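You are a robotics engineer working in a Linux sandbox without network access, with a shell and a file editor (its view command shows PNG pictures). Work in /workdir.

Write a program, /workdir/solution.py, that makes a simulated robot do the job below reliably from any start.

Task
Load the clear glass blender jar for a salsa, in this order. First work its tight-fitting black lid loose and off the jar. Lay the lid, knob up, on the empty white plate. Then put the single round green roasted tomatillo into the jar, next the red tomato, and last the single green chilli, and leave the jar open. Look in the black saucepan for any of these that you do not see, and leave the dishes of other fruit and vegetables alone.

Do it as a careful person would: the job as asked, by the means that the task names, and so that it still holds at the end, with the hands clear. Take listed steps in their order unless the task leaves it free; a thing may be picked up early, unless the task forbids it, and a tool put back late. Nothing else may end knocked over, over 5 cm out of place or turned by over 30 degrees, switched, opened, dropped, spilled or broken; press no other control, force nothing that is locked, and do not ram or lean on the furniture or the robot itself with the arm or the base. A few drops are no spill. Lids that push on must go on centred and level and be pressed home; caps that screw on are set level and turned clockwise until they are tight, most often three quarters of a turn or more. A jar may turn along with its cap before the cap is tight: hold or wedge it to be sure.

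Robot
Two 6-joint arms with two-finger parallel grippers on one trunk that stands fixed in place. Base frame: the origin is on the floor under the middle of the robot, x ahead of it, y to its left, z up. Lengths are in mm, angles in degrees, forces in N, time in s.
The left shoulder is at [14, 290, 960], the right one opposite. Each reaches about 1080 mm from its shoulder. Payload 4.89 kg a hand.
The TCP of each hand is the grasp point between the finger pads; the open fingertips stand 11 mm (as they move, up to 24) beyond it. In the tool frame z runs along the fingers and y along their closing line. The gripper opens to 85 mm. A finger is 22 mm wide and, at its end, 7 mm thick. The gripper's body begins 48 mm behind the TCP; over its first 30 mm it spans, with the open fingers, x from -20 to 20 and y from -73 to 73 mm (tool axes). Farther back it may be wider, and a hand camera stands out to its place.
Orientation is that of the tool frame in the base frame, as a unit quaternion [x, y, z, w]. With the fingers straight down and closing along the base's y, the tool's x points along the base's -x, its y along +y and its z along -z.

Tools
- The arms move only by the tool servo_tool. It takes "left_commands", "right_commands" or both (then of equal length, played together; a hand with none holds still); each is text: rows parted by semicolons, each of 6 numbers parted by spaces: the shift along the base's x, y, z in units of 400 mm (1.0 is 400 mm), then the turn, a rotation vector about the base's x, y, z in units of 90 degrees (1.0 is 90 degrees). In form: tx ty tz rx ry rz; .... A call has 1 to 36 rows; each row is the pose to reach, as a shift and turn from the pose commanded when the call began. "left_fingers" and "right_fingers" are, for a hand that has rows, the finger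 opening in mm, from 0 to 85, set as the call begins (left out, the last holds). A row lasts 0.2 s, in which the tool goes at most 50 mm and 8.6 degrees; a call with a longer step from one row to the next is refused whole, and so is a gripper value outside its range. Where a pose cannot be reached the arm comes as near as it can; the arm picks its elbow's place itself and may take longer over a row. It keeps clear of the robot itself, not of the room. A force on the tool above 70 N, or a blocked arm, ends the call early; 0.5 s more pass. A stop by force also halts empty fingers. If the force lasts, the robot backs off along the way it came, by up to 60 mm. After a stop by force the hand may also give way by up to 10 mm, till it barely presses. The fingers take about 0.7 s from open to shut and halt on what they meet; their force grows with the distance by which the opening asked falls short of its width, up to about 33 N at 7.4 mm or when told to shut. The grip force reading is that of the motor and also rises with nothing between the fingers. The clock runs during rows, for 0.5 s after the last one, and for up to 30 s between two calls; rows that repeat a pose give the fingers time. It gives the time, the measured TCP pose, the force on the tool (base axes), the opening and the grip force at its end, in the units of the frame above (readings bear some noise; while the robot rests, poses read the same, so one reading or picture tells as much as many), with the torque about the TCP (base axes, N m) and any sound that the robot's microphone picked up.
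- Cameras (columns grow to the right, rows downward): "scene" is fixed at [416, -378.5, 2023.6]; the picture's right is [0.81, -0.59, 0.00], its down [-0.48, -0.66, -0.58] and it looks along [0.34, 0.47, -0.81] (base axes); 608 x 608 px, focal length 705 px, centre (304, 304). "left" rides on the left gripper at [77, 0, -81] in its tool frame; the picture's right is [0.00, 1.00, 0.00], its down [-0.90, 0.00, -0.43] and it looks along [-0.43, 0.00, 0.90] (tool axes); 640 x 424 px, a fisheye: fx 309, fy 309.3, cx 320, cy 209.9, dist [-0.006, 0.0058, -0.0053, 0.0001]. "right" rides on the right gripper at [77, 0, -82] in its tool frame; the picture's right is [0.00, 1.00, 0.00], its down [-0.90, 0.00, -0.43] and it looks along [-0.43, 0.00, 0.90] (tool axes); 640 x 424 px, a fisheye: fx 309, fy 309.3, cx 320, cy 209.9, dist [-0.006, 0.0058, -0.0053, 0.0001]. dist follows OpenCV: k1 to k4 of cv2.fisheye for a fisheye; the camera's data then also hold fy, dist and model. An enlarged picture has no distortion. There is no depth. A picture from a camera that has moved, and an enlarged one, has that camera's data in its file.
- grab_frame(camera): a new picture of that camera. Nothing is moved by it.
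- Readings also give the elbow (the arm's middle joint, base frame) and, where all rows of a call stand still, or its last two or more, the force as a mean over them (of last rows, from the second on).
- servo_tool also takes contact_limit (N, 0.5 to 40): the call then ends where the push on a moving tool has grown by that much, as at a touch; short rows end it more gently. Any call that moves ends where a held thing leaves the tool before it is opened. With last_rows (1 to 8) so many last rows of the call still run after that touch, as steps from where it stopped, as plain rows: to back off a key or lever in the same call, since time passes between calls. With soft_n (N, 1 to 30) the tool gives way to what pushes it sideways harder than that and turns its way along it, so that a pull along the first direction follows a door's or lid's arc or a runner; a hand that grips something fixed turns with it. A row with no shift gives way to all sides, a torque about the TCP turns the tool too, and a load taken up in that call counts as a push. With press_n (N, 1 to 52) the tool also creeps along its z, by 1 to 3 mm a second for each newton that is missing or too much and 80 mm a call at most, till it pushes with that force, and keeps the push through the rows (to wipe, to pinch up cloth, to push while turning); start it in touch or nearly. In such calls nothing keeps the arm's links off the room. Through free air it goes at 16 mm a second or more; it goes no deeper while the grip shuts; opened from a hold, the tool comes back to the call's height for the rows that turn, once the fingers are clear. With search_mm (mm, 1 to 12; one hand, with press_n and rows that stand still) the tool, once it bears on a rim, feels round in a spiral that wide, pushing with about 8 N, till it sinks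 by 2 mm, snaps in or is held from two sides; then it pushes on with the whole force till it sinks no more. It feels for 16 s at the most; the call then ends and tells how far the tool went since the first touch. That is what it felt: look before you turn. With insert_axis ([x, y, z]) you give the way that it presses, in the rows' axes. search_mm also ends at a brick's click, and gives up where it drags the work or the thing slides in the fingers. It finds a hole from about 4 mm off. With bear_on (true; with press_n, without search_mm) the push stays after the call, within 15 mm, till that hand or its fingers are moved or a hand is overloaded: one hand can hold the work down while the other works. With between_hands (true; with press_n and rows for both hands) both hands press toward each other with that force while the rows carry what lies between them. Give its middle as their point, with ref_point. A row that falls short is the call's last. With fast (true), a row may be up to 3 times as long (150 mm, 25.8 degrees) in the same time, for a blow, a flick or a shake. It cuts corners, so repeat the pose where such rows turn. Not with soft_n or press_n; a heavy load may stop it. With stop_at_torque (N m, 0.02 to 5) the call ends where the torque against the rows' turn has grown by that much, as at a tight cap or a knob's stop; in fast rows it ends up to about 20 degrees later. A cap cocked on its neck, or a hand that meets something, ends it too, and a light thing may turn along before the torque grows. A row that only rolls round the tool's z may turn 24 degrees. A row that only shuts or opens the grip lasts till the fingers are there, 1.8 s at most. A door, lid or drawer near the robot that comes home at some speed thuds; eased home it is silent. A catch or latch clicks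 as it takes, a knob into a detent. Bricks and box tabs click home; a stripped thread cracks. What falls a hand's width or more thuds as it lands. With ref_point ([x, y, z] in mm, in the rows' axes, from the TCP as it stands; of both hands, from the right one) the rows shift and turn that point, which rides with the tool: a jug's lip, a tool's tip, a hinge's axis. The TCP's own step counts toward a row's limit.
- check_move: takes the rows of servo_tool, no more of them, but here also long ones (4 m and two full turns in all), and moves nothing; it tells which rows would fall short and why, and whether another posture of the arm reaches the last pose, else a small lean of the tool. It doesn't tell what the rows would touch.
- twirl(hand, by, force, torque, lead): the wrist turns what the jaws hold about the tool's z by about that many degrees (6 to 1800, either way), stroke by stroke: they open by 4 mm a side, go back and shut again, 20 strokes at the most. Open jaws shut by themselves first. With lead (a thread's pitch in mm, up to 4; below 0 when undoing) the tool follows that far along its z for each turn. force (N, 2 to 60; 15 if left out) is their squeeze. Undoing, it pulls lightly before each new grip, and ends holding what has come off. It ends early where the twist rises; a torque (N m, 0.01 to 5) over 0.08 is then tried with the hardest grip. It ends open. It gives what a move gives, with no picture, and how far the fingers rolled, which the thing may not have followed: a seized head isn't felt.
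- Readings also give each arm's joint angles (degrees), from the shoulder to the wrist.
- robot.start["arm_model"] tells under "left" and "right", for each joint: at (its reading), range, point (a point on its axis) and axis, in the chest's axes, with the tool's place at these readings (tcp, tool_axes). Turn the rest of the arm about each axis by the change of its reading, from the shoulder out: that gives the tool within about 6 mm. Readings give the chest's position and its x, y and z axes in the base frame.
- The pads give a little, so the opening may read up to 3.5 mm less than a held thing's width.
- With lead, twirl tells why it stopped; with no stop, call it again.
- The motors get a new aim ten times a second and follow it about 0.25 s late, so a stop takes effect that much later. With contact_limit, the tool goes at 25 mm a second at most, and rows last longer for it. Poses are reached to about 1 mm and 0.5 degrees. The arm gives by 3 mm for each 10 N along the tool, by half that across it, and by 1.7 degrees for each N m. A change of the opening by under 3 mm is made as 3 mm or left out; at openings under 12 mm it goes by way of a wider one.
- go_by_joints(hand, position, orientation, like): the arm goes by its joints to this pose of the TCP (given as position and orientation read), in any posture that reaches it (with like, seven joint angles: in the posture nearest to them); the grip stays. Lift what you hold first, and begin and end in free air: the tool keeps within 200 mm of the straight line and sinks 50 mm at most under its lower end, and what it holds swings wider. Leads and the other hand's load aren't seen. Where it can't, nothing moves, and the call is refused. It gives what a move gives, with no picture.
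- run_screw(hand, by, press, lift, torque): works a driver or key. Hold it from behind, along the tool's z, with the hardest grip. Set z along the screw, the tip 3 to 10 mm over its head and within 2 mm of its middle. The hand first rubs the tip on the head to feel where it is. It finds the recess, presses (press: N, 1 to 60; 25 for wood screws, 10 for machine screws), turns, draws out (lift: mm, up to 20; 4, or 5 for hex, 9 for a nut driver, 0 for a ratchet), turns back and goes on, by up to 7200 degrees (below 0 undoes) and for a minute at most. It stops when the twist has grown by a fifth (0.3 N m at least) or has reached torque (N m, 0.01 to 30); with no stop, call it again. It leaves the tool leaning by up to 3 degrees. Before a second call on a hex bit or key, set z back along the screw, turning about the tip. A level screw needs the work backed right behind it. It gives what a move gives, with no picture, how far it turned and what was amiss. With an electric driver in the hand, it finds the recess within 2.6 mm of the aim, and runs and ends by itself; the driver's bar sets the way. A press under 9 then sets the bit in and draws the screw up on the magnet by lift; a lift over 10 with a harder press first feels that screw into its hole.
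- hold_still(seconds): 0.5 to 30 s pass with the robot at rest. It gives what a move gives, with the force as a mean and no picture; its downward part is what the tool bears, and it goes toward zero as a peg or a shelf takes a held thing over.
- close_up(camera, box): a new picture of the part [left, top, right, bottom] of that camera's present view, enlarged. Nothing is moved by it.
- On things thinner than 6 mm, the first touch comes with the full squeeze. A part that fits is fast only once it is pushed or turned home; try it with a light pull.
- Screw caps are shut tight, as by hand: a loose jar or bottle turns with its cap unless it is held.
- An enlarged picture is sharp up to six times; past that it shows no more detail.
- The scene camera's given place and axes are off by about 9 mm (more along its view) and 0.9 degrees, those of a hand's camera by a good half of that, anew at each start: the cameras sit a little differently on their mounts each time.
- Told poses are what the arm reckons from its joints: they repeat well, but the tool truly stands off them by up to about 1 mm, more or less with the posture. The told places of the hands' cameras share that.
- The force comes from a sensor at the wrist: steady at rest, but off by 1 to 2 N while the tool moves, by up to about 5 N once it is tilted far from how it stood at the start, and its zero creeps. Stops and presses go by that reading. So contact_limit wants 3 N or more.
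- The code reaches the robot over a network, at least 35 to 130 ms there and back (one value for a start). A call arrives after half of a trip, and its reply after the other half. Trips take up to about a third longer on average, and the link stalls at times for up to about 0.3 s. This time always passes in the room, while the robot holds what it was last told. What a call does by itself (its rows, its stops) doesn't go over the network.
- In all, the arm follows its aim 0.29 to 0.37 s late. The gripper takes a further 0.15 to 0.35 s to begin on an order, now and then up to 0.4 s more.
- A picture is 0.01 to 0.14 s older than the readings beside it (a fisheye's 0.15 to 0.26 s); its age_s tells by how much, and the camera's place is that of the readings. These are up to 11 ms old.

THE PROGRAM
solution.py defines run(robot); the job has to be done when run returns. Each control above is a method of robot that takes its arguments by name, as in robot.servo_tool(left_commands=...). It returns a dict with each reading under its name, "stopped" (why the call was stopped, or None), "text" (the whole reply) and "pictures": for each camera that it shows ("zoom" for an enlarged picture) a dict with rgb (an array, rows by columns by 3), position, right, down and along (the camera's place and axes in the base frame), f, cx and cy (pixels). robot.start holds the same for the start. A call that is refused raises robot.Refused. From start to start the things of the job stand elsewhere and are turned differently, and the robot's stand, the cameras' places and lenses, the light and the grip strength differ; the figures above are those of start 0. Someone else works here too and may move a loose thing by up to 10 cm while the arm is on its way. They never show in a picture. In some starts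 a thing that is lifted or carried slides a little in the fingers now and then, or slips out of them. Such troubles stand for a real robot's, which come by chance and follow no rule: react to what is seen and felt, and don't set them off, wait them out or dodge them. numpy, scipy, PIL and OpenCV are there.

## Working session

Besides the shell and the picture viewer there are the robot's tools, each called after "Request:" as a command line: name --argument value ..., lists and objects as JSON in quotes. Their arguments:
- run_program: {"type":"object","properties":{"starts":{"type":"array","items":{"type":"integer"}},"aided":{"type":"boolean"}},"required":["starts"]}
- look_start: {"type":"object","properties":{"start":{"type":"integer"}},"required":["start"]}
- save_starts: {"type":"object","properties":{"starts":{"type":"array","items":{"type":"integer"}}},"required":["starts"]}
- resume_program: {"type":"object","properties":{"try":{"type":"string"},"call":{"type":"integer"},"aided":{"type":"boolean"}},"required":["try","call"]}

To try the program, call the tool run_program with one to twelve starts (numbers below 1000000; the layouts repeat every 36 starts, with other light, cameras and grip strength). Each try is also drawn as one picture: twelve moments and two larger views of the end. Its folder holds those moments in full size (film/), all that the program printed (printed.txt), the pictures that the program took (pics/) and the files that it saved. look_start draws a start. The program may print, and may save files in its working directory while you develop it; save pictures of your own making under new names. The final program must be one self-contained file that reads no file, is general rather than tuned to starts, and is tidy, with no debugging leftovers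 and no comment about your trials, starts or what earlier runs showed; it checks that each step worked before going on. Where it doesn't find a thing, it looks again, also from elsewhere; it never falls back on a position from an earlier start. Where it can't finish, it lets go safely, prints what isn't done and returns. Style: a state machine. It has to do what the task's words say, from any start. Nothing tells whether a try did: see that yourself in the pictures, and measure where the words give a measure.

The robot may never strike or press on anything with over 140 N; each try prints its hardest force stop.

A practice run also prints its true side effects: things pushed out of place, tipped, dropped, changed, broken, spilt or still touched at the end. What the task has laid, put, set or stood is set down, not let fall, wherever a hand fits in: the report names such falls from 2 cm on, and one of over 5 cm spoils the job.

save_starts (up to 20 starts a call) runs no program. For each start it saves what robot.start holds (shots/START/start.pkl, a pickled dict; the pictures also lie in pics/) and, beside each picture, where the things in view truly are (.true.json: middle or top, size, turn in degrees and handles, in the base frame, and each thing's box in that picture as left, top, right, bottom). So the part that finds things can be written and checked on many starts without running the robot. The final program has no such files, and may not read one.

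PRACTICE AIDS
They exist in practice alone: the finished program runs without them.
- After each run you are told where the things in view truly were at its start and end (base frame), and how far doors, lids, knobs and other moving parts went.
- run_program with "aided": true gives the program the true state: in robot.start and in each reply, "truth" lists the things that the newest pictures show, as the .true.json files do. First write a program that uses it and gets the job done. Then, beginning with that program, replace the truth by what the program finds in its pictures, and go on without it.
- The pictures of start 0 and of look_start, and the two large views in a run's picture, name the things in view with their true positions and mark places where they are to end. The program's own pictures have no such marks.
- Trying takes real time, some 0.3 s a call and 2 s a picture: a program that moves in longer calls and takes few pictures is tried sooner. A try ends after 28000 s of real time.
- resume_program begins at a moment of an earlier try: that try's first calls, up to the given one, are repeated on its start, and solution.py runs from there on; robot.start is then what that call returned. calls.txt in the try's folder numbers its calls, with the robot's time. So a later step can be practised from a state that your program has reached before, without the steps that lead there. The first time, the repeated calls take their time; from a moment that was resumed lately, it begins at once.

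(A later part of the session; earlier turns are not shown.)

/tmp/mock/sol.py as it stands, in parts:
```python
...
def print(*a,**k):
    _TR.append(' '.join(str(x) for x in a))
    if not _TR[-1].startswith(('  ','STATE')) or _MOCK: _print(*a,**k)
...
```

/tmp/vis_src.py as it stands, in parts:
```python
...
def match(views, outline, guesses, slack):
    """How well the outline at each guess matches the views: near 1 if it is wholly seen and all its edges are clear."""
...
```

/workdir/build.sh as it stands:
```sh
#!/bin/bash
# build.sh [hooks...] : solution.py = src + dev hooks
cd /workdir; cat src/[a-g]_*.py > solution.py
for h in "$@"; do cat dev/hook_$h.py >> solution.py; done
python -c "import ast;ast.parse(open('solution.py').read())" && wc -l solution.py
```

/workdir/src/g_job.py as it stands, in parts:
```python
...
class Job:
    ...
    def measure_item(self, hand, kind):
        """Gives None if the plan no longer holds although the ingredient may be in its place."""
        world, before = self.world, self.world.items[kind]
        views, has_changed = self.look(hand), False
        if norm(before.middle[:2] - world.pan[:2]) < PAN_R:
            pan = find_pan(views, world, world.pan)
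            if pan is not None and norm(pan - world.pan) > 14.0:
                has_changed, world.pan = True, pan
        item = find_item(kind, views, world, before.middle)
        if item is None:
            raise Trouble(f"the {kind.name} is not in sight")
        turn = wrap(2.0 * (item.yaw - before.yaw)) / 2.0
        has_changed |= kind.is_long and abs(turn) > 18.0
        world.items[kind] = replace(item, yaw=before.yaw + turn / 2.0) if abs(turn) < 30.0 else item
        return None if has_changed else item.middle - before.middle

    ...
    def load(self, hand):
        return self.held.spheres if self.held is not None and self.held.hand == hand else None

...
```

```bash
cd /workdir && cat src/a_head.py && cat dev/hook_log.py && cat dev/audit.py
```

```text
"""Load the blender jar for a salsa.

The lid is pulled off by its knob while the other hand holds the jar's handle, and is laid on the plate.
Then the tomatillo, the tomato and the chilli go into the jar, in that order.

Lengths are in mm, angles in degrees and forces in N, all in the robot's base frame.
"""
import heapq
from collections import Counter
from dataclasses import dataclass, field, replace
from enum import Enum

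import cv2
import numpy as np
from scipy.spatial.transform import Rotation

# ---------------------------------------------------------------- the kitchen and its things

COUNTER_X, COUNTER_Z = 480.0, 900.0  # nothing of the kitchen is nearer than COUNTER_X
STOVE_Z, GRATE_Z, STOVE_RIM = 926.0, 946.0, 30.0
CUPBOARD_X, CUPBOARD_Z = 900.0, 1500.0
CLUTTER_Z = 1200.0  # bottles and the like are taken to be this tall

COLLAR_R, COLLAR_Z = 49.0, 930.0
RIM_R, RIM_Z = 73.0, 1135.0
CONTENTS_Z = 985.0  # the loaded jar is filled to about here
JAR_WALL, WALL_LEAN = 6.0, 5.5
HANDLE_R, HANDLE_Z, HANDLE_HALF = 106.5, 1051.0, 9.0
HANDLE_CORNERS = ((76.0, 1117.0), (110.8, 1112.0), (102.0, 988.0), (62.0, 978.0))  # radius and height
LID_R, LID_Z = 76.0, 1149.0
KNOB_R, KNOB_Z = 20.5, 1168.0
LID_HEIGHT = 41.0  # from the lid's underside to the middle of its knob
PLATE_R, PLATE_Z, PLATE_WELL_Z = 106.0, 922.0, 904.0
PAN_R, PAN_Z, PAN_FLOOR_R, PAN_FLOOR_Z = 107.0, 1035.0, 97.0, 947.0


@dataclass(frozen=True)
class Kind:
    """What an ingredient is like."""
    name: str
    length: float
    width: float
    height: float
    reds: tuple     # the range of log(red / green) on it, less that of the counter
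    yellows: tuple  # the same for log(green / blue)
    tone: tuple     # the weights of log red, green and blue in which it exceeds what it lies on

    @property
    def is_long(self):
        return self.length > 1.2 * self.width


TOMATILLO = Kind("tomatillo", 37.0, 36.0, 34.0, (-0.2, -0.02), (0.05, 0.5), (-3.0, 9.0, -6.0))
TOMATO = Kind("tomato", 68.0, 47.0, 50.0, (0.4, 1.4), (-0.15, 0.25), (3.5, -3.5, 0.0))
CHILLI = Kind("chilli", 66.0, 26.0, 24.0, (-0.8, -0.2), (-0.04, 0.6), (-6.0, 8.0, -2.0))
RECIPE = (TOMATILLO, TOMATO, CHILLI)

# ---------------------------------------------------------------- geometry

UP = np.array([0.0, 0.0, 1.0])


def norm(v):
    return np.linalg.norm(v, axis=-1)


def dot(a, b):
    return (a * b).sum(-1)


def unit(v):
    return v / np.maximum(norm(v), 1e-9)[..., None]


def wrap(angle):
    return (angle + 180.0) % 360.0 - 180.0


def heading(yaw):
    """The level unit vector(s) at this angle from the base's x."""
    yaw = np.radians(yaw)
    return np.stack([np.cos(yaw), np.sin(yaw), np.zeros_like(yaw)], -1)


def bearing(v):
    return np.degrees(np.arctan2(v[..., 1], v[..., 0]))


def at_height(point, z):
    return np.array([point[0], point[1], z], float)


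def yawed(angle):
    """Rotation matrices about the vertical."""
    x = heading(np.asarray(angle, float))
    return np.stack([x, np.cross(UP, x), np.broadcast_to(UP, x.shape)], -1)


def grid(*axes):
    """Every combination of the given values, as one flat array for each."""
    return [a.ravel() for a in np.meshgrid(*(np.asarray(a, float) for a in axes), indexing="ij")]


def tool_frames(yaw, pitch, roll):
    """Tool frames whose fingers head to yaw and dip by pitch; at roll 0 the camera is on the lower side."""
    yaw, pitch, roll = np.broadcast_arrays(*(np.asarray(a, float) for a in (yaw, pitch, roll)))
    pitch, roll = np.radians(pitch)[..., None], np.radians(roll)[..., None]
    z = heading(yaw) * np.cos(pitch) - UP * np.sin(pitch)
    side = heading(yaw + 90.0)
    x = np.cross(side, z) * np.cos(roll) + side * np.sin(roll)
    return np.stack([x, np.cross(z, x), z], -1)


def turn_between(a, b):
    """The angle between two (stacks of) frames."""
    return np.degrees(np.arccos(np.clip(((a * b).sum((-1, -2)) - 1.0) / 2.0, -1.0, 1.0)))


def segment_distance(points, a, b):
    a, b = np.asarray(a, float), np.asarray(b, float)
    share = np.clip(dot(points - a, b - a) / max(dot(b - a, b - a), 1e-9), 0.0, 1.0)
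    return norm(points - a - share[..., None] * (b - a))


def post_distance(points, middle, radius, top):
    """Signed distance to an upright cylinder."""
    out = norm(points[..., :2] - middle[:2]) - radius
    over = points[..., 2] - top
    return np.hypot(np.maximum(out, 0.0), np.maximum(over, 0.0)) + np.minimum(np.maximum(out, over), 0.0)


def sphere_distance(points, middles, radii):
    """Signed distance to the nearest of some spheres."""
    squares = (dot(points, points)[..., None] - 2.0 * points @ np.swapaxes(middles, -1, -2)
               + dot(middles, middles)[..., None, :])
    return (np.sqrt(np.maximum(squares, 0.0)) - radii).min(-1)


def profile(points, middle):
    """Radius and height of points about an upright axis."""
    return np.stack([norm(points[..., :2] - middle[:2]), points[..., 2]], -1)




# ======================= DEV: logging =======================
import pickle as _pk, time as _tm, traceback as _tb
_N={TOMATILLO:'roasted tomatillo',TOMATO:'plum tomato',CHILLI:'jalapeno chilli'}
_print=print; _TR=[]
def print(*a,**k):
    _TR.append(' '.join(str(x) for x in a))
    if not _TR[-1].startswith(('  ','STATE')) or _MOCK: _print(*a,**k)
_MOCK=False
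class _Rob:
    def __init__(s,r):
        s.r=r; s.start=r.start; s.Refused=r.Refused; s.n=0; s.truth={}; s.log=[]; s.clock=0; s.job=None; s.note(r.start,'start',{})
    def note(s,r,name,kw):
        s.clock=r.get('clock',s.clock); ch=[]
        for t in r.get('truth') or []:
            o=s.truth.get(t['name'])
            if o and 'yaw' in t and 'tilt' in t and t['name']!='lid' and 'centre' in t:
                d=np.linalg.norm(np.subtract(o['centre'],t['centre']))
                if d>2.5 or abs(wrap(o['yaw']-t['yaw']))>3 or abs(o['tilt']-t['tilt'])>1.5: ch.append('%s %s y%d t%d'%(t['name'].split()[-1],[int(v) for v in t['centre']],t['yaw'],t['tilt']))
            s.truth[t['name']]=t
        e={'n':s.n,'name':name,'kw':{k:v for k,v in kw.items() if 'commands' not in k},'truth':dict(s.truth),'r':{k:v for k,v in r.items() if k not in('pictures','text','truth')}}
        s.log.append(e)
        if name=='servo_tool':
            h='left' if 'left_commands' in kw else 'right'
            print('  #%d %.1f %s rows%d'%(s.n,s.clock,h[0],kw[h+'_commands'].count(';')+1),e['kw'] or '',r[h+'_position'],'F',r[h+'_wrist_force'],'op',r[h+'_opening'],r[h+'_grip_force'],(r['stopped'] or '')[8:75],r.get('heard') or '',*(['|']+ch if ch else []))
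        elif name=='check_move':
            if 'short' in r.get('text',''): print('SHORT #%d'%s.n,r['text'][:200])
            if ch: print('  #%d |'%s.n,*ch)
        else: print('  #%d %s'%(s.n,name),*kw.values(),*(['|']+ch if ch else []))
    def __getattr__(s,name):
        f=getattr(s.r,name)
        def g(**kw):
            s.n+=1; r=f(**kw); s.note(r,name,kw); return r
        return g
_R=None
def _wrapstate(name):
    f=getattr(Job,name)
    def g(self,*a,**k):
        print('STATE',name,'t=%.0f'%_R.clock); _R.state=name; return f(self,*a,**k)
    setattr(Job,name,g)
for _n in ('calibrate','peek','survey','slide_jar','turn_jar','pull_lid','take_lid','lay_lid','pick','deliver','set_down','turn_back','check','recover','give_up'): _wrapstate(_n)
_look0=Job.look
def _look(self,*cams):
    import copy,sys
    out=[]
    for c in cams:
        out+=_look0(self,c)
        _R.log[-1].update(why=sys._getframe(1).f_code.co_name,state=_R.state,errors={h:c.mount_error for h,c in self.cameras.items()},casts={h:c.cast for h,c in self.cameras.items()},aims={h:c.aim_error for h,c in self.cameras.items()},readings={k:v for k,v in self.driver.readings.items() if k not in('pictures','text','truth','arm_model')},
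            load={h:self.load(h) for h in HANDS},held=None if self.held is None else (self.held.hand,self.held.kind and self.held.kind.name,self.held.middle),loaded=[k.name for k in self.loaded],
            world={k:copy.deepcopy(getattr(self.world,k)) for k in ('jar','handle','knob','plate','pan','corner','clutter')},items={k.name:(i.middle,i.yaw) for k,i in self.world.items.items()})
    return out
Job.look=_look
_good=good; _SC=[]
def good(found,least):
    _SC.append(found[1]); return _good(found,least)
def _truth_of(name,a):
    T=_R.truth
    try:
        if name=='find_knob': return np.array(T['blender lid']['handles'][0])
        if name=='find_plate': return np.array(T['enamel plate']['centre'])
        if name=='find_jar': return np.array(T['blender jar']['handles'][0])-106.7*heading(T['blender jar']['yaw'])
        if name=='find_pan': return np.array(T['saucepan']['centre'])-85.2*heading(T['saucepan']['yaw'])
        if name=='find_handle': return T['blender jar']['yaw']
        if name=='find_item': return np.array(T[_N[a[0]]]['centre'])
    except KeyError: pass
def _wrapfind(name):
    f=globals()[name]
    def g(*a):
        _SC.clear(); r=f(*a); t=_truth_of(name,a); x=r.middle if isinstance(r,Item) else r; e=''
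        if x is not None and t is not None:
            e=wrap(x-t) if name=='find_handle' else norm((x-t)[:2]); e='err %.0f%s'%(e,' BIG' if abs(e)>13 else '')
        print('  SEE',name,a[0].name if isinstance(a[0],Kind) else '',x if x is None or name=='is_in_jar' else np.round(x,1),'yaw %.0f'%r.yaw if isinstance(r,Item) else '',*np.round(_SC,2),e); return r
    globals()[name]=g
for _n in ('find_mount_error','find_aim_error','find_corner','find_pan','find_plate','find_jar','find_knob','find_handle','find_item','is_in_jar'): _wrapfind(_n)
def run(robot):
    global _R
    _R=_Rob(robot); t=_tm.process_time()
    try:
        _R.job=Job(_R); _R.job.run()
    except Exception: _TR.append(_tb.format_exc()); _print(_tb.format_exc().splitlines()[-1][:150])
    finally:
        _pk.dump(_R.log,open('log.pkl','wb'))
        print('END clock %.0f calls %d cpu %.0f troubles %d'%(_R.clock,_R.n,_tm.process_time()-t,sum(_R.job.troubles.values())))
        open('trace.txt','w').write('\n'.join(_TR)+'\n')
import sys,re,glob,collections,numpy as np
S=collections.defaultdict(list); odd=[]
for f in sorted(f for p in sys.argv[1].split(',') for f in glob.glob(f'/workdir/runs/{p}/trace.txt')):
    run=f.split('/')[-2].replace('start',''); st=''
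    for l in open(f):
        if l.startswith('STATE'): st=l.split()[1]
        elif l.startswith('  SEE'):
            w=l.split(); name=w[1]+(' '+w[2] if w[1] in('find_item','is_in_jar') else '')
            if 'None' in l or 'BIG' in l or 'False' in l: odd.append((run,st,l.strip()[4:90])); 
            m=re.search(r'((?: +-?\d\.\d+)+) (?:err (-?\d+))?',l[l.rfind(']')+1:] if ']' in l else l[l.index(name.split()[0])+len(name)+7:])
            if m and 'None' not in l: S[name,st if st in('survey','check') else 'near'].append((float(m.group(1).split()[-1]),abs(int(m.group(2) or 0)),run))
        elif l.startswith(('SHORT','Could','Not done','While')): odd.append((run,st,l.strip()[:110]))
        elif l.startswith('  #') and 'rows' in l:
            F=re.search(r'F \[(.*?)\]',l); F=np.linalg.norm([float(x) for x in F.group(1).split(',')])
            if 'row ' in l and st not in('lay_lid','set_down'): odd.append((run,st,l.strip()[:150]))
            S['force',st].append((-F,0,run))
            t=re.search(r'jar \[.*?\] y\S+ t(\d+)',l)
            if t and int(t.group(1))>1: odd.append((run,st,'tilt '+t.group(1)))
for k,v in sorted(S.items()):
    a=min(v); b=max(v,key=lambda x:x[1]); print('%-22s %-10s n%4d min %.2f (%s) med %.2f  err max %d (%s)'%(*k,len(v),a[0],a[2],np.median([x[0] for x in v]),b[1],b[2]))
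for o in odd: print(*o)
```

```bash
cd /workdir && cat > dev/y1.py <<'EOF'
import glob,pickle,re,sys,numpy as np
N={'tomato':'plum tomato','chilli':'jalapeno chilli'}
out={k:[] for k in N}
for f in sorted(glob.glob('runs/03[4-8]*/trace.txt')+glob.glob('runs/03[4-8]*/*/trace.txt')):
    d=f.rsplit('/',1)[0]
    try: log=pickle.load(open(d+'/log.pkl','rb'))
    except Exception as e: continue
    st='';seq={k:[] for k in N}
    for l in open(f):
        if l.startswith('STATE'): st=l.split()[1]
        m=re.match(r'  SEE find_item (tomato|chilli) .* yaw (-?\d+)',l)
        if m: seq[m.group(1)].append((st,int(m.group(2))))
    for k in N:
        tr=[e['truth'][N[k]]['yaw'] for e in log if N[k] in e['truth']]
        t=tr[0]
        w=lambda a:((a-t+90)%180)-90
        out[k].append((d.split('/')[1],[(s[0],int(w(y))) for s,y in seq[k]]))
for k in N:
    print(k)
    for d,s in out[k]: print('  ',d[-12:],' '.join('%s%+d'%x for x in s))
EOF
python dev/y1.py
```

```text
tomato
   034_start121 s+1 p+11
   034_start132 s+5 p+5
   034_start136 s-2 p+7
   034_start141 s+6 p-9
   034_start157 s+5 p-11
   034_start161 s+1 p-5
   034_start168 s+4 p+0
   034_start171 s+0 p-2
   034_start172 s-10 p+5
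   034_start177 s+9 p+0
   034_start193 s+10 p-10 p-5
   034_start197 s+11 p-3
   035_start200 s+1 p-1
   035_start201 s+6 p-2
   035_start202 s+10 p-6
   035_start203 s+5 p+0
   035_start204 s+3 p-1
   035_start205 s+4 p-1
   035_start206 s+8 p-3
   035_start207 s-5 p+0
   035_start208 s+0 p-12
   035_start209 s+5 s+4 s+15 s+9 s+3 s-5 s+2 s+4 s+7 s+11 s+8 s+5 s+2
   035_start210 s+1 p+5
   035_start211 s+1 p-4
   036_start209 s+5 p-11
   036_start212 s+4 p-9
   036_start213 s-8 p+0
   036_start214 s+19 p-1 p+2
   036_start215 s+1 p+6
   036_start216 s+13 p+0
   036_start219 s+10 p+0
   036_start222 s+3 p+1 p+36
   036_start229 s+0 p-1
   036_start232 s+6 p-1
   036_start242 s+8 p-6
   036_start244 s+5 p-17 p-15
   037_start217 s+6 p+1
   037_start218 s+6 p+1
   037_start220 s+5 p+1
   037_start221 s+1 p-4
   037_start223 s+3 p+0
   037_start224 s+2 p-5
   037_start225 s+6 p+2
   037_start226 s+5 p+0
   037_start227 s+13 p-10 p-1
   037_start228 s+16 p+0
   037_start230 s+13 p+0
   037_start231 s+2 p-5
   038_start227 s+9 p+0
   038_start229 s+6 p-3
   038_start230 s+7 p+0
chilli
   034_start121 s-2 p-5
   034_start132 s-8 p-4
   034_start136 s+1 p-5 p-5
   034_start141 s-11 p-5
   034_start157 s-4 p-5
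   034_start161 s-9 p-5 p-31
   034_start168 s+2 p-4
   034_start171 s+0 p-5 p+12
   034_start172 s-4 p-2
   034_start177 s-8 p-5
   034_start193 s-5 p-5
   034_start197 s-3 p-6 p-27
   035_start200 s-12 p-7
   035_start201 s-9 p-6
   035_start202 s-8 p-3 p-24
   035_start203 s-6 p-5
   035_start204 s-10 p-6
   035_start205 s-5 p-6
   035_start206 s-9 p-4
   035_start207 s-1 p-7 p+13 p+14
   035_start208 s-6 p-3
   035_start209 s+2 s+0 s+0 s+2 s+0 s+1 s+0 s-3 s+1 s+3 s+1 s+2 s-1
   035_start210 s-4 p-8
   035_start211 s+1 p-4
   036_start209 s+2 p-7
   036_start212 s-7 p-6
   036_start213 s-12 p-5
   036_start214 s-1 p-9
   036_start215 s-6 p-3
   036_start216 s-8 p-6
   036_start219 s-17 p-6 p-7 p+3
   036_start222 s-10 p-5
   036_start229 s-5 p-6
   036_start232 s-10 p-6
   036_start242 s-9 p-5
   036_start244 s-6 p-2
   037_start217 s+2 p-5
   037_start218 s-12 p-4
   037_start220 s-11 p-4
   037_start221 s-7 p-5
   037_start223 s-4 p-5
   037_start224 s-4 p-3
   037_start225 s-6 p-8
   037_start226 s-4 p-13
   037_start227 s-8 p-11 p-9 p-43
   037_start228 s-3 p-5
   037_start230 s-8 p-4
   037_start231 s-5 p-4
   038_start227 s-10 p-9 p-10 p-43
   038_start229 s-5 p-6
   038_start230 s-13 p-4
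```

```bash
cd /workdir && sed -i 's/kind.is_long and abs(turn) > 18.0/kind.is_long and abs(turn) > 12.0/' src/g_job.py && ./build.sh log
```

```text
2061 solution.py
```

Request:
run_program --starts '[233,234,235,236,237,238,239,240,241,243,246,247]' --aided true

```text
start 233: the program ran to its end; ended at 339 s after 247 calls; force stops 0; side effects: none; picture: runs/062_start233/film.png
truly, at the start (base frame, mm): blender jar middle [771.0, 191.0, 1017.0], turned 50.0 degrees; blender lid middle [755.0, 173.0, 1150.0], turned 50.0 degrees; enamel plate middle [764.0, 623.0, 911.0], turned -152.0 degrees; roasted tomatillo middle [889.0, -285.0, 964.0], turned -93.0 degrees; plum tomato middle [851.0, -205.0, 972.0], turned -95.0 degrees; jalapeno chilli middle [1061.0, 190.0, 911.0], turned 3.0 degrees
truly, at the end (base frame, mm): blender jar middle [768.0, 187.0, 1017.0], turned 51.0 degrees; blender lid middle [763.0, 622.0, 927.0], turned -179.0 degrees; enamel plate middle [764.0, 623.0, 911.0], turned -152.0 degrees; roasted tomatillo middle [767.0, 148.0, 936.0], turned -107.0 degrees; plum tomato middle [737.0, 181.0, 951.0], turned -134.0 degrees; jalapeno chilli middle [777.0, 166.0, 953.0], turned -89.0 degrees; saucepan middle [903.0, -308.0, 1005.0], turned -52.0 degrees
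truly, parts that move: blender rotor turns from 0 (shut) to 360 (open) degrees: -0 at the start, -0 to 2.2 on the way, 2.2 at the end; pot drawer slides from 0 (shut) to 350 (open) mm: 0 at the start, 0 to 0 on the way, 0 at the end; pan drawer slides from 0 (shut) to 350 (open) mm: 0 at the start, 0 to 0 on the way, 0 at the end; oven knob turns from 0 (shut) to 240 (open) degrees: 0 at the start, 0 to 0 on the way, 0 at the end; oven light button slides from 0 (shut) to 4 (open) mm: -0 at the start, -0 to -0 on the way, -0 at the end; front left burner knob turns from 0 (shut) to 160 (open) degrees: 0 at the start, 0 to 0 on the way, 0 at the end; back left burner knob turns from 0 (shut) to 160 (open) degrees: 0 at the start, 0 to 0 on the way, 0 at the end; centre burner knob turns from 0 (shut) to 160 (open) degrees: 0 at the start, 0 to 0 on the way, 0 at the end
The jar is loaded and open.
END clock 339 calls 247 cpu 40 troubles 0

start 234: the program ran to its end; ended at 238 s after 161 calls; force stops 0; side effects: none; picture: runs/062_start234/film.png
truly, at the start (base frame, mm): blender jar middle [779.0, 37.0, 1017.0], turned -178.0 degrees; blender lid middle [803.0, 38.0, 1150.0], turned -178.0 degrees; enamel plate middle [699.0, 382.0, 911.0], turned -121.0 degrees; roasted tomatillo middle [839.0, -334.0, 964.0], turned -93.0 degrees; plum tomato middle [801.0, -255.0, 972.0], turned -95.0 degrees; jalapeno chilli middle [988.0, 170.0, 911.0], turned 178.0 degrees
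truly, at the end (base frame, mm): blender jar middle [780.0, 37.0, 1017.0], turned -178.0 degrees; blender lid middle [698.0, 382.0, 927.0], turned 162.0 degrees; enamel plate middle [699.0, 382.0, 911.0], turned -120.0 degrees; roasted tomatillo middle [778.0, 37.0, 938.0], turned -149.0 degrees; plum tomato middle [819.0, 23.0, 947.0], turned -132.0 degrees; jalapeno chilli middle [815.0, 61.0, 945.0], turned -9.0 degrees; saucepan middle [853.0, -358.0, 1005.0], turned -52.0 degrees
truly, parts that move: blender rotor turns from 0 (shut) to 360 (open) degrees: -0 at the start, -9.5 to 0.1 on the way, -9.5 at the end; oven knob turns from 0 (shut) to 240 (open) degrees: 0 at the start, 0 to 0 on the way, 0 at the end; oven light button slides from 0 (shut) to 4 (open) mm: -0 at the start, -0 to -0 on the way, -0 at the end; pot drawer slides from 0 (shut) to 350 (open) mm: 0 at the start, 0 to 0 on the way, 0 at the end; pan drawer slides from 0 (shut) to 350 (open) mm: 0 at the start, 0 to 0 on the way, 0 at the end; front left burner knob turns from 0 (shut) to 160 (open) degrees: 0 at the start, 0 to 0 on the way, 0 at the end; back left burner knob turns from 0 (shut) to 160 (open) degrees: 0 at the start, 0 to 0 on the way, 0 at the end; centre burner knob turns from 0 (shut) to 160 (open) degrees: 0 at the start, 0 to 0 on the way, 0 at the end
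The jar is loaded and open.
END clock 238 calls 161 cpu 32 troubles 0

start 235: the program ran to its end; ended at 268 s after 189 calls; force stops 0; side effects: none; picture: runs/062_start235/film.png
truly, at the start (base frame, mm): blender jar middle [732.0, 26.0, 1017.0], turned 72.0 degrees; blender lid middle [725.0, 3.0, 1150.0], turned 72.0 degrees; enamel plate middle [776.0, 580.0, 911.0], turned -173.0 degrees; roasted tomatillo middle [839.0, -334.0, 964.0], turned -93.0 degrees; plum tomato middle [801.0, -255.0, 972.0], turned -95.0 degrees; jalapeno chilli middle [894.0, 94.0, 911.0], turned 166.0 degrees
truly, at the end (base frame, mm): blender jar middle [734.0, 17.0, 1017.0], turned 68.0 degrees; blender lid middle [776.0, 580.0, 927.0], turned 149.0 degrees; enamel plate middle [776.0, 580.0, 911.0], turned -173.0 degrees; roasted tomatillo middle [714.0, -30.0, 937.0], turned -67.0 degrees; plum tomato middle [744.0, 5.0, 948.0], turned -65.0 degrees; jalapeno chilli middle [696.0, -2.0, 947.0], turned 85.0 degrees; saucepan middle [853.0, -358.0, 1005.0], turned -52.0 degrees
truly, parts that move: blender rotor turns from 0 (shut) to 360 (open) degrees: -0 at the start, -0 to 0.3 on the way, 0.3 at the end; oven knob turns from 0 (shut) to 240 (open) degrees: 0 at the start, 0 to 0 on the way, 0 at the end; pot drawer slides from 0 (shut) to 350 (open) mm: 0 at the start, 0 to 0 on the way, 0 at the end; pan drawer slides from 0 (shut) to 350 (open) mm: 0 at the start, 0 to 0 on the way, 0 at the end; front left burner knob turns from 0 (shut) to 160 (open) degrees: 0 at the start, 0 to 0 on the way, 0 at the end; back left burner knob turns from 0 (shut) to 160 (open) degrees: 0 at the start, 0 to 0 on the way, 0 at the end; centre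 burner knob turns from 0 (shut) to 160 (open) degrees: 0 at the start, 0 to 0 on the way, 0 at the end; oven light button slides from 0 (shut) to 4 (open) mm: -0 at the start, -0 to -0 on the way, -0 at the end
The jar is loaded and open.
END clock 267 calls 189 cpu 39 troubles 0

start 236: the program ran to its end; ended at 270 s after 183 calls; force stops 0; side effects: none; picture: runs/062_start236/film.png
truly, at the start (base frame, mm): blender jar middle [849.0, 50.0, 1017.0], turned -29.0 degrees; blender lid middle [828.0, 62.0, 1150.0], turned -29.0 degrees; enamel plate middle [784.0, 423.0, 911.0], turned 146.0 degrees; roasted tomatillo middle [889.0, -334.0, 964.0], turned -93.0 degrees; plum tomato middle [851.0, -255.0, 972.0], turned -95.0 degrees; jalapeno chilli middle [1013.0, 237.0, 911.0], turned -44.0 degrees
truly, at the end (base frame, mm): blender jar middle [853.0, 47.0, 1017.0], turned -33.0 degrees; blender lid middle [785.0, 424.0, 927.0], turned -96.0 degrees; enamel plate middle [784.0, 423.0, 911.0], turned 146.0 degrees; roasted tomatillo middle [814.0, 45.0, 935.0], turned -104.0 degrees; plum tomato middle [852.0, 69.0, 950.0], turned -60.0 degrees; jalapeno chilli middle [801.0, 67.0, 953.0], turned -125.0 degrees
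truly, parts that move: blender rotor turns from 0 (shut) to 360 (open) degrees: -0 at the start, -0.3 to 3.6 on the way, 3.6 at the end; pot drawer slides from 0 (shut) to 350 (open) mm: 0 at the start, 0 to 0 on the way, 0 at the end; oven knob turns from 0 (shut) to 240 (open) degrees: 0 at the start, 0 to 0 on the way, 0 at the end; oven light button slides from 0 (shut) to 4 (open) mm: -0 at the start, -0 to -0 on the way, -0 at the end; front left burner knob turns from 0 (shut) to 160 (open) degrees: 0 at the start, 0 to 0 on the way, 0 at the end; pan drawer slides from 0 (shut) to 350 (open) mm: 0 at the start, 0 to 0 on the way, 0 at the end; back left burner knob turns from 0 (shut) to 160 (open) degrees: 0 at the start, 0 to 0 on the way, 0 at the end; centre burner knob turns from 0 (shut) to 160 (open) degrees: 0 at the start, 0 to 0 on the way, 0 at the end
The jar is loaded and open.
END clock 269 calls 183 cpu 31 troubles 0

start 237: the program ran to its end; ended at 250 s after 193 calls; force stops 0; side effects: none; picture: runs/062_start237/film.png
truly, at the start (base frame, mm): blender jar middle [797.0, 115.0, 1017.0], turned -20.0 degrees; blender lid middle [774.0, 124.0, 1150.0], turned -20.0 degrees; enamel plate middle [823.0, 396.0, 911.0], turned 7.0 degrees; roasted tomatillo middle [939.0, -285.0, 964.0], turned -93.0 degrees; plum tomato middle [901.0, -205.0, 972.0], turned -95.0 degrees; jalapeno chilli middle [1036.0, 528.0, 911.0], turned -93.0 degrees
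truly, at the end (base frame, mm): blender jar middle [796.0, 122.0, 1017.0], turned -15.0 degrees; blender lid middle [824.0, 397.0, 927.0], turned -91.0 degrees; enamel plate middle [823.0, 396.0, 911.0], turned 7.0 degrees; roasted tomatillo middle [761.0, 150.0, 936.0], turned 60.0 degrees; plum tomato middle [790.0, 115.0, 948.0], turned -137.0 degrees; jalapeno chilli middle [774.0, 143.0, 964.0], turned -131.0 degrees
truly, parts that move: blender rotor turns from 0 (shut) to 360 (open) degrees: -0 at the start, -1.3 to 0.2 on the way, -1.3 at the end; oven knob turns from 0 (shut) to 240 (open) degrees: 0 at the start, 0 to 0 on the way, 0 at the end; oven light button slides from 0 (shut) to 4 (open) mm: -0 at the start, -0 to -0 on the way, -0 at the end; front left burner knob turns from 0 (shut) to 160 (open) degrees: 0 at the start, 0 to 0 on the way, 0 at the end; pot drawer slides from 0 (shut) to 350 (open) mm: 0 at the start, 0 to 0 on the way, 0 at the end; pan drawer slides from 0 (shut) to 350 (open) mm: 0 at the start, 0 to 0 on the way, 0 at the end; back left burner knob turns from 0 (shut) to 160 (open) degrees: 0 at the start, 0 to 0 on the way, 0 at the end; centre burner knob turns from 0 (shut) to 160 (open) degrees: 0 at the start, 0 to 0 on the way, 0 at the end
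The jar is loaded and open.
END clock 250 calls 193 cpu 30 troubles 0

start 238: the program ran to its end; ended at 327 s after 228 calls; force stops 0; side effects: none; picture: runs/062_start238/film.png
truly, at the start (base frame, mm): blender jar middle [735.0, 207.0, 1017.0], turned -172.0 degrees; blender lid middle [759.0, 211.0, 1150.0], turned -172.0 degrees; enamel plate middle [769.0, 502.0, 911.0], turned -175.0 degrees; roasted tomatillo middle [889.0, -285.0, 964.0], turned -93.0 degrees; plum tomato middle [851.0, -205.0, 972.0], turned -95.0 degrees; jalapeno chilli middle [1002.0, 163.0, 911.0], turned 173.0 degrees
truly, at the end (base frame, mm): blender jar middle [736.0, 206.0, 1017.0], turned -172.0 degrees; blender lid middle [770.0, 500.0, 927.0], turned 178.0 degrees; enamel plate middle [769.0, 502.0, 911.0], turned -175.0 degrees; roasted tomatillo middle [738.0, 196.0, 938.0], turned -66.0 degrees; plum tomato middle [772.0, 229.0, 953.0], turned -179.0 degrees; jalapeno chilli middle [788.0, 192.0, 955.0], turned 20.0 degrees; saucepan middle [903.0, -308.0, 1005.0], turned -52.0 degrees
truly, parts that move: blender rotor turns from 0 (shut) to 360 (open) degrees: -0 at the start, -0 to 8.3 on the way, 8.3 at the end; pot drawer slides from 0 (shut) to 350 (open) mm: 0 at the start, 0 to 0 on the way, 0 at the end; pan drawer slides from 0 (shut) to 350 (open) mm: 0 at the start, 0 to 0 on the way, 0 at the end; oven knob turns from 0 (shut) to 240 (open) degrees: 0 at the start, 0 to 0 on the way, 0 at the end; oven light button slides from 0 (shut) to 4 (open) mm: -0 at the start, -0 to -0 on the way, -0 at the end; front left burner knob turns from 0 (shut) to 160 (open) degrees: 0 at the start, 0 to 0 on the way, 0 at the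 end; back left burner knob turns from 0 (shut) to 160 (open) degrees: 0 at the start, 0 to 0 on the way, 0 at the end; centre burner knob turns from 0 (shut) to 160 (open) degrees: 0 at the start, 0 to 0 on the way, 0 at the end
The jar is loaded and open.
END clock 326 calls 228 cpu 40 troubles 0

start 239: the program ran to its end; ended at 254 s after 190 calls; force stops 0; side effects: none; picture: runs/062_start239/film.png
truly, at the start (base frame, mm): blender jar middle [850.0, 35.0, 1017.0], turned -10.0 degrees; blender lid middle [826.0, 39.0, 1150.0], turned -10.0 degrees; enamel plate middle [797.0, 486.0, 911.0], turned 38.0 degrees; roasted tomatillo middle [889.0, -335.0, 964.0], turned -93.0 degrees; plum tomato middle [851.0, -255.0, 972.0], turned -95.0 degrees; jalapeno chilli middle [770.0, 268.0, 911.0], turned -85.0 degrees
truly, at the end (base frame, mm): blender jar middle [851.0, 34.0, 1017.0], turned -9.0 degrees; blender lid middle [799.0, 486.0, 927.0], turned -82.0 degrees; enamel plate middle [797.0, 486.0, 911.0], turned 38.0 degrees; roasted tomatillo middle [831.0, 61.0, 935.0], turned 10.0 degrees; plum tomato middle [822.0, 13.0, 959.0], turned 89.0 degrees; jalapeno chilli middle [858.0, 17.0, 955.0], turned -74.0 degrees
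truly, parts that move: blender rotor turns from 0 (shut) to 360 (open) degrees: -0 at the start, -0.5 to -0 on the way, -0.1 at the end; pot drawer slides from 0 (shut) to 350 (open) mm: 0 at the start, 0 to 0 on the way, 0 at the end; oven knob turns from 0 (shut) to 240 (open) degrees: 0 at the start, 0 to 0 on the way, 0 at the end; oven light button slides from 0 (shut) to 4 (open) mm: -0 at the start, -0 to -0 on the way, -0 at the end; pan drawer slides from 0 (shut) to 350 (open) mm: 0 at the start, 0 to 0 on the way, 0 at the end; front left burner knob turns from 0 (shut) to 160 (open) degrees: 0 at the start, 0 to 0 on the way, 0 at the end; back left burner knob turns from 0 (shut) to 160 (open) degrees: 0 at the start, 0 to 0 on the way, 0 at the end; centre burner knob turns from 0 (shut) to 160 (open) degrees: 0 at the start, 0 to 0 on the way, 0 at the end
The jar is loaded and open.
END clock 254 calls 190 cpu 34 troubles 0

start 240: the program ran to its end; ended at 268 s after 192 calls; force stops 0; side effects: none; picture: runs/062_start240/film.png
truly, at the start (base frame, mm): blender jar middle [896.0, 54.0, 1017.0], turned 47.0 degrees; blender lid middle [880.0, 37.0, 1150.0], turned 47.0 degrees; enamel plate middle [782.0, 593.0, 911.0], turned -9.0 degrees; roasted tomatillo middle [889.0, -285.0, 964.0], turned -93.0 degrees; plum tomato middle [851.0, -205.0, 972.0], turned -95.0 degrees; jalapeno chilli middle [740.0, 261.0, 911.0], turned -163.0 degrees
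truly, at the end (base frame, mm): blender jar middle [890.0, 50.0, 1017.0], turned 48.0 degrees; blender lid middle [782.0, 592.0, 927.0], turned 147.0 degrees; enamel plate middle [782.0, 593.0, 911.0], turned -9.0 degrees; roasted tomatillo middle [846.0, 26.0, 939.0], turned -96.0 degrees; plum tomato middle [885.0, 16.0, 952.0], turned -145.0 degrees; jalapeno chilli middle [853.0, 52.0, 949.0], turned -174.0 degrees; saucepan middle [903.0, -308.0, 1005.0], turned -52.0 degrees
truly, parts that move: blender rotor turns from 0 (shut) to 360 (open) degrees: -0 at the start, -0.2 to 0.3 on the way, -0.2 at the end; pot drawer slides from 0 (shut) to 350 (open) mm: 0 at the start, 0 to 0 on the way, 0 at the end; oven knob turns from 0 (shut) to 240 (open) degrees: 0 at the start, 0 to 0 on the way, 0 at the end; pan drawer slides from 0 (shut) to 350 (open) mm: 0 at the start, 0 to 0 on the way, 0 at the end; oven light button slides from 0 (shut) to 4 (open) mm: -0 at the start, -0 to -0 on the way, -0 at the end; front left burner knob turns from 0 (shut) to 160 (open) degrees: 0 at the start, 0 to 0 on the way, 0 at the end; back left burner knob turns from 0 (shut) to 160 (open) degrees: 0 at the start, 0 to 0 on the way, 0 at the end; centre burner knob turns from 0 (shut) to 160 (open) degrees: 0 at the start, 0 to 0 on the way, 0 at the end
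The jar is loaded and open.
END clock 267 calls 192 cpu 31 troubles 0

start 241: the program ran to its end; ended at 231 s after 161 calls; force stops 0; side effects: none; picture: runs/062_start241/film.png
truly, at the start (base frame, mm): blender jar middle [721.0, 9.0, 1017.0], turned -70.0 degrees; blender lid middle [713.0, 32.0, 1150.0], turned -70.0 degrees; enamel plate middle [718.0, 511.0, 911.0], turned -179.0 degrees; roasted tomatillo middle [839.0, -335.0, 964.0], turned -93.0 degrees; plum tomato middle [801.0, -255.0, 972.0], turned -95.0 degrees; jalapeno chilli middle [880.0, 286.0, 911.0], turned 120.0 degrees
truly, at the end (base frame, mm): blender jar middle [720.0, 9.0, 1017.0], turned -70.0 degrees; blender lid middle [719.0, 512.0, 927.0], turned -71.0 degrees; enamel plate middle [718.0, 511.0, 911.0], turned -179.0 degrees; roasted tomatillo middle [715.0, 58.0, 941.0], turned 21.0 degrees; plum tomato middle [729.0, 19.0, 947.0], turned -125.0 degrees; jalapeno chilli middle [684.0, 29.0, 940.0], turned 100.0 degrees; saucepan middle [853.0, -358.0, 1005.0], turned -52.0 degrees
truly, parts that move: blender rotor turns from 0 (shut) to 360 (open) degrees: -0 at the start, -1.1 to -0 on the way, -1.1 at the end; oven knob turns from 0 (shut) to 240 (open) degrees: 0 at the start, 0 to 0 on the way, 0 at the end; oven light button slides from 0 (shut) to 4 (open) mm: -0 at the start, -0 to -0 on the way, -0 at the end; front left burner knob turns from 0 (shut) to 160 (open) degrees: 0 at the start, 0 to 0 on the way, 0 at the end; pot drawer slides from 0 (shut) to 350 (open) mm: 0 at the start, 0 to 0 on the way, 0 at the end; pan drawer slides from 0 (shut) to 350 (open) mm: 0 at the start, 0 to 0 on the way, 0 at the end; back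 left burner knob turns from 0 (shut) to 160 (open) degrees: 0 at the start, 0 to 0 on the way, 0 at the end; centre burner knob turns from 0 (shut) to 160 (open) degrees: 0 at the start, 0 to 0 on the way, 0 at the end
The jar is loaded and open.
END clock 231 calls 161 cpu 35 troubles 0

start 243: the program ran to its end; ended at 330 s after 247 calls; force stops 0; side effects: none; picture: runs/062_start243/film.png
truly, at the start (base frame, mm): blender jar middle [792.0, 121.0, 1017.0], turned 103.0 degrees; blender lid middle [797.0, 98.0, 1150.0], turned 103.0 degrees; enamel plate middle [768.0, 465.0, 911.0], turned 164.0 degrees; roasted tomatillo middle [889.0, -485.0, 964.0], turned -93.0 degrees; plum tomato middle [850.0, -405.0, 972.0], turned -95.0 degrees; jalapeno chilli middle [964.0, 8.0, 911.0], turned 140.0 degrees
truly, at the end (base frame, mm): blender jar middle [795.0, 125.0, 1017.0], turned 107.0 degrees; blender lid middle [767.0, 464.0, 927.0], turned 146.0 degrees; enamel plate middle [768.0, 465.0, 911.0], turned 164.0 degrees; roasted tomatillo middle [784.0, 81.0, 939.0], turned -31.0 degrees; plum tomato middle [802.0, 122.0, 949.0], turned 174.0 degrees; jalapeno chilli middle [806.0, 76.0, 951.0], turned -150.0 degrees
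truly, parts that move: blender rotor turns from 0 (shut) to 360 (open) degrees: -0 at the start, -0 to 1.7 on the way, 0.6 at the end; pot drawer slides from 0 (shut) to 350 (open) mm: 0 at the start, 0 to 0 on the way, 0 at the end; pan drawer slides from 0 (shut) to 350 (open) mm: 0 at the start, 0 to 0 on the way, 0 at the end; oven light button slides from 0 (shut) to 4 (open) mm: -0 at the start, -0 to -0 on the way, -0 at the end; oven knob turns from 0 (shut) to 240 (open) degrees: 0 at the start, 0 to 0 on the way, 0 at the end; front left burner knob turns from 0 (shut) to 160 (open) degrees: 0 at the start, 0 to 0 on the way, 0 at the end; back left burner knob turns from 0 (shut) to 160 (open) degrees: 0 at the start, 0 to 0 on the way, 0 at the end; centre burner knob turns from 0 (shut) to 160 (open) degrees: 0 at the start, 0 to 0 on the way, 0 at the end
The jar is loaded and open.
END clock 329 calls 247 cpu 43 troubles 0

start 246: the program ran to its end; ended at 256 s after 195 calls; force stops 0; side effects: none; picture: runs/062_start246/film.png
truly, at the start (base frame, mm): blender jar middle [804.0, 106.0, 1017.0], turned -28.0 degrees; blender lid middle [783.0, 118.0, 1150.0], turned -28.0 degrees; enamel plate middle [884.0, 362.0, 911.0], turned -161.0 degrees; roasted tomatillo middle [939.0, -285.0, 964.0], turned -93.0 degrees; plum tomato middle [901.0, -205.0, 972.0], turned -95.0 degrees; jalapeno chilli middle [980.0, 79.0, 911.0], turned -101.0 degrees
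truly, at the end (base frame, mm): blender jar middle [804.0, 105.0, 1017.0], turned -28.0 degrees; blender lid middle [885.0, 361.0, 927.0], turned -79.0 degrees; enamel plate middle [884.0, 362.0, 911.0], turned -161.0 degrees; roasted tomatillo middle [794.0, 139.0, 936.0], turned -34.0 degrees; plum tomato middle [762.0, 109.0, 949.0], turned -71.0 degrees; jalapeno chilli middle [806.0, 130.0, 957.0], turned -72.0 degrees
truly, parts that move: blender rotor turns from 0 (shut) to 360 (open) degrees: -0 at the start, -1.6 to 0.1 on the way, -1.6 at the end; oven knob turns from 0 (shut) to 240 (open) degrees: 0 at the start, 0 to 0 on the way, 0 at the end; oven light button slides from 0 (shut) to 4 (open) mm: -0 at the start, -0 to -0 on the way, -0 at the end; front left burner knob turns from 0 (shut) to 160 (open) degrees: 0 at the start, 0 to 0 on the way, 0 at the end; pot drawer slides from 0 (shut) to 350 (open) mm: 0 at the start, 0 to 0 on the way, 0 at the end; pan drawer slides from 0 (shut) to 350 (open) mm: 0 at the start, 0 to 0 on the way, 0 at the end; back left burner knob turns from 0 (shut) to 160 (open) degrees: 0 at the start, 0 to 0 on the way, 0 at the end; centre burner knob turns from 0 (shut) to 160 (open) degrees: 0 at the start, 0 to 0 on the way, 0 at the end
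The jar is loaded and open.
END clock 255 calls 195 cpu 32 troubles 0

start 247: the program ran to its end; ended at 219 s after 159 calls; force stops 0; side effects: none; picture: runs/062_start247/film.png
truly, at the start (base frame, mm): blender jar middle [883.0, 79.0, 1017.0], turned 161.0 degrees; blender lid middle [906.0, 72.0, 1150.0], turned 161.0 degrees; enamel plate middle [819.0, 494.0, 911.0], turned -74.0 degrees; roasted tomatillo middle [889.0, -285.0, 964.0], turned -93.0 degrees; plum tomato middle [851.0, -205.0, 972.0], turned -95.0 degrees; jalapeno chilli middle [913.0, 260.0, 911.0], turned 26.0 degrees
truly, at the end (base frame, mm): blender jar middle [884.0, 79.0, 1017.0], turned 162.0 degrees; blender lid middle [818.0, 494.0, 927.0], turned 152.0 degrees; enamel plate middle [819.0, 494.0, 911.0], turned -74.0 degrees; roasted tomatillo middle [893.0, 52.0, 935.0], turned -29.0 degrees; plum tomato middle [925.0, 86.0, 948.0], turned -49.0 degrees; jalapeno chilli middle [873.0, 86.0, 957.0], turned -165.0 degrees; saucepan middle [903.0, -308.0, 1005.0], turned -52.0 degrees
truly, parts that move: blender rotor turns from 0 (shut) to 360 (open) degrees: -0 at the start, -0 to 2.4 on the way, 2.4 at the end; pot drawer slides from 0 (shut) to 350 (open) mm: 0 at the start, 0 to 0 on the way, 0 at the end; oven knob turns from 0 (shut) to 240 (open) degrees: 0 at the start, 0 to 0 on the way, 0 at the end; oven light button slides from 0 (shut) to 4 (open) mm: -0 at the start, -0 to -0 on the way, -0 at the end; pan drawer slides from 0 (shut) to 350 (open) mm: 0 at the start, 0 to 0 on the way, 0 at the end; front left burner knob turns from 0 (shut) to 160 (open) degrees: 0 at the start, 0 to 0 on the way, 0 at the end
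The jar is loaded and open.
END clock 219 calls 159 cpu 28 troubles 0
```

```bash
cd /workdir && ./build.sh && cp -r src src_bak_062 && python dev/audit.py '062*' && cat src/f_drive.py
```

```text
1976 solution.py
find_aim_error         near       n  24 min 0.80 (062_234) med 0.90  err max 0 (062_233)
find_corner            near       n  12 min 0.46 (062_238) med 0.61  err max 0 (062_233)
find_handle            near       n  12 min 0.51 (062_237) med 0.70  err max 1 (062_237)
find_handle            survey     n  24 min 0.43 (062_233) med 0.60  err max 1 (062_235)
find_item chilli       near       n  17 min 0.49 (062_243) med 0.70  err max 16 (062_238)
find_item chilli       survey     n  12 min 0.55 (062_236) med 0.66  err max 12 (062_233)
find_item tomatillo    near       n  12 min 0.51 (062_247) med 0.55  err max 2 (062_238)
find_item tomatillo    survey     n  12 min 0.51 (062_237) med 0.54  err max 4 (062_240)
find_item tomato       near       n  15 min 0.64 (062_236) med 0.67  err max 3 (062_235)
find_item tomato       survey     n  12 min 0.56 (062_236) med 0.59  err max 5 (062_234)
find_jar               near       n 100 min 0.34 (062_235) med 0.54  err max 5 (062_240)
find_jar               survey     n  12 min 0.39 (062_241) med 0.48  err max 3 (062_238)
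find_knob              near       n  52 min 0.44 (062_240) med 0.73  err max 3 (062_235)
find_knob              survey     n  24 min 0.55 (062_237) med 0.70  err max 4 (062_238)
find_mount_error       near       n  48 min 0.67 (062_247) med 0.75  err max 0 (062_233)
find_pan               near       n  27 min 0.62 (062_243) med 0.69  err max 3 (062_233)
find_pan               survey     n  24 min 0.70 (062_241) med 0.74  err max 3 (062_234)
find_plate             near       n  12 min 0.47 (062_236) med 0.54  err max 3 (062_233)
find_plate             survey     n  24 min 0.53 (062_238) med 0.69  err max 3 (062_241)
force                  calibrate  n  72 min -4.25 (062_241) med -1.33  err max 0 (062_233)
force                  deliver    n 156 min -2.99 (062_247) med -1.28  err max 0 (062_233)
force                  lay_lid    n  72 min -4.49 (062_247) med -1.53  err max 0 (062_233)
force                  peek       n  59 min -2.78 (062_240) med -1.18  err max 0 (062_233)
force                  pick       n 249 min -3.73 (062_241) med -1.02  err max 0 (062_233)
force                  pull_lid   n 136 min -6.31 (062_234) med -1.87  err max 0 (062_233)
force                  set_down   n  15 min -2.55 (062_243) med -1.41  err max 0 (062_233)
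force                  slide_jar  n  55 min -10.23 (062_243) med -1.24  err max 0 (062_233)
force                  survey     n  96 min -2.66 (062_234) med -1.17  err max 0 (062_233)
force                  turn_back  n  58 min -3.78 (062_246) med -0.95  err max 0 (062_233)
force                  turn_jar   n  59 min -4.13 (062_236) med -1.36  err max 0 (062_233)
062_238 pick find_item chilli [1017.7  160.9  912. ] yaw 165 0.64 err 16 BIG
062_238 pick find_item chilli [1015.2  162.4  912. ] yaw 164 0.64 err 13 BIG
# ---------------------------------------------------------------- moving the robot

class Trouble(Exception):
    """A step did not work."""


class Driver:
    """The robot's controls, in absolute poses, and its newest readings."""
    MAX_ROWS = 36

    def __init__(self, robot):
        self.robot = robot
        self.readings = dict(robot.start)
        self.asked = {hand: OPEN for hand in HANDS}

    def pose(self, hand):
        frame = Rotation.from_quat(self.readings[hand + "_orientation"]).as_matrix()
        return np.array(self.readings[hand + "_position"], float), frame

    def joints(self, hand):
        return np.array(self.readings[hand + "_joint angles"], float)[[0, 1, 3, 4, 5, 6]]

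    def opening(self, hand):
        return self.readings[hand + "_opening"]

    def grip_force(self, hand):
        return self.readings[hand + "_grip_force"]

    def picture(self, hand):
        return self.robot.grab_frame(camera=hand)["pictures"][hand]

    def weigh(self, hand):
        """The downward force on the hand at rest."""
        self.readings.update(self.robot.hold_still(seconds=0.5))
        return -self.readings.get(hand + "_mean force", self.readings[hand + "_wrist_force"])[2]

    def servo(self, hand, rows, fingers=None, **options):
        """One call of servo_tool, unless the arm could not follow it. Tells whether it was stopped."""
        commands = {hand + "_commands": ";".join(" ".join(f"{v:.5f}" for v in row) for row in rows)}
        try:
            if np.any(rows) and hand + " hand would fall short" in self.robot.check_move(**commands):
                raise Trouble(f"the {hand} arm cannot make the move")
            if fingers is not None:
                options[hand + "_fingers"] = self.asked[hand] = float(np.clip(fingers, 0.0, OPEN))
            self.readings.update(self.robot.servo_tool(**commands, **options))
        except self.robot.Refused as refusal:
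            raise Trouble(f"a move was refused: {refusal}") from refusal
        return bool(self.readings["stopped"])

    def fingers(self, hand, opening):
        for _ in range(2):
            if not self.servo(hand, np.zeros((1, 6)), opening):
                break

    def follow(self, hand, positions, frames, step=42.0, turn=7.0, fingers=None, **options):
        """Go along closely spaced poses, at most `step` and `turn` a row. Tells whether the end was reached."""
        joints = np.nan_to_num(joints_for(hand, positions, frames))
        rows = np.max([norm(np.diff(positions, axis=0)) / step, turn_between(frames[1:], frames[:-1]) / turn,
                       np.abs(wrap(np.diff(joints, axis=0))).max(-1).clip(0.0, 4.0) / 9.0], 0)
        progress = np.r_[0.0, np.cumsum(rows)]
        marks = np.r_[np.arange(progress[-1] - 0.45, 0.0, -1.0)[::-1], progress[-1], progress[-1]]
        picks = list(np.searchsorted(progress, marks).clip(0, len(progress) - 1))
        while picks:
            position, frame = self.pose(hand)
            turned = np.maximum.accumulate(turn_between(frames[picks], frame))
            count = int(np.clip((turned < 160.0).sum(), 1, self.MAX_ROWS - 2))
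            part, picks = picks[:count], picks[count:]
            part += part[-1:] * (2 if picks else 0)
            turns = Rotation.from_matrix(frames[part] @ frame.T).as_rotvec(degrees=True)
            stopped = self.servo(hand, np.c_[(positions[part] - position) / 400.0, turns / 90.0], fingers, **options)
            fingers = None
            position, frame = self.pose(hand)
            if stopped or norm(position - positions[part[-1]]) > 7.0 or turn_between(frame, frames[part[-1]]) > 3.0:
                return False
        return True

    def line(self, hand, position, frame=None, **options):
        start, start_frame = self.pose(hand)
        turn = Rotation.from_matrix((start_frame if frame is None else frame) @ start_frame.T).as_rotvec()
        share = np.linspace(0.0, 1.0, 200)[:, None]
        return self.follow(hand, start + share * (position - start),
                           Rotation.from_rotvec(share * turn).as_matrix() @ start_frame, **options)

    def arc(self, hand, axis, angle, **options):
        start, frame = self.pose(hand)
        turns = yawed(np.linspace(0.0, angle, 400))
        return self.follow(hand, axis + turns @ (start - axis), turns @ frame, **options)

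    def travel(self, hand, way, **options):
        """Go through joint angles."""
        joints = np.vstack([np.linspace(a, b, 400) for a, b in zip(way, way[1:])])
        positions, frames, _ = arm_shape(hand, joints)
        return self.follow(hand, positions, frames, **options)
```

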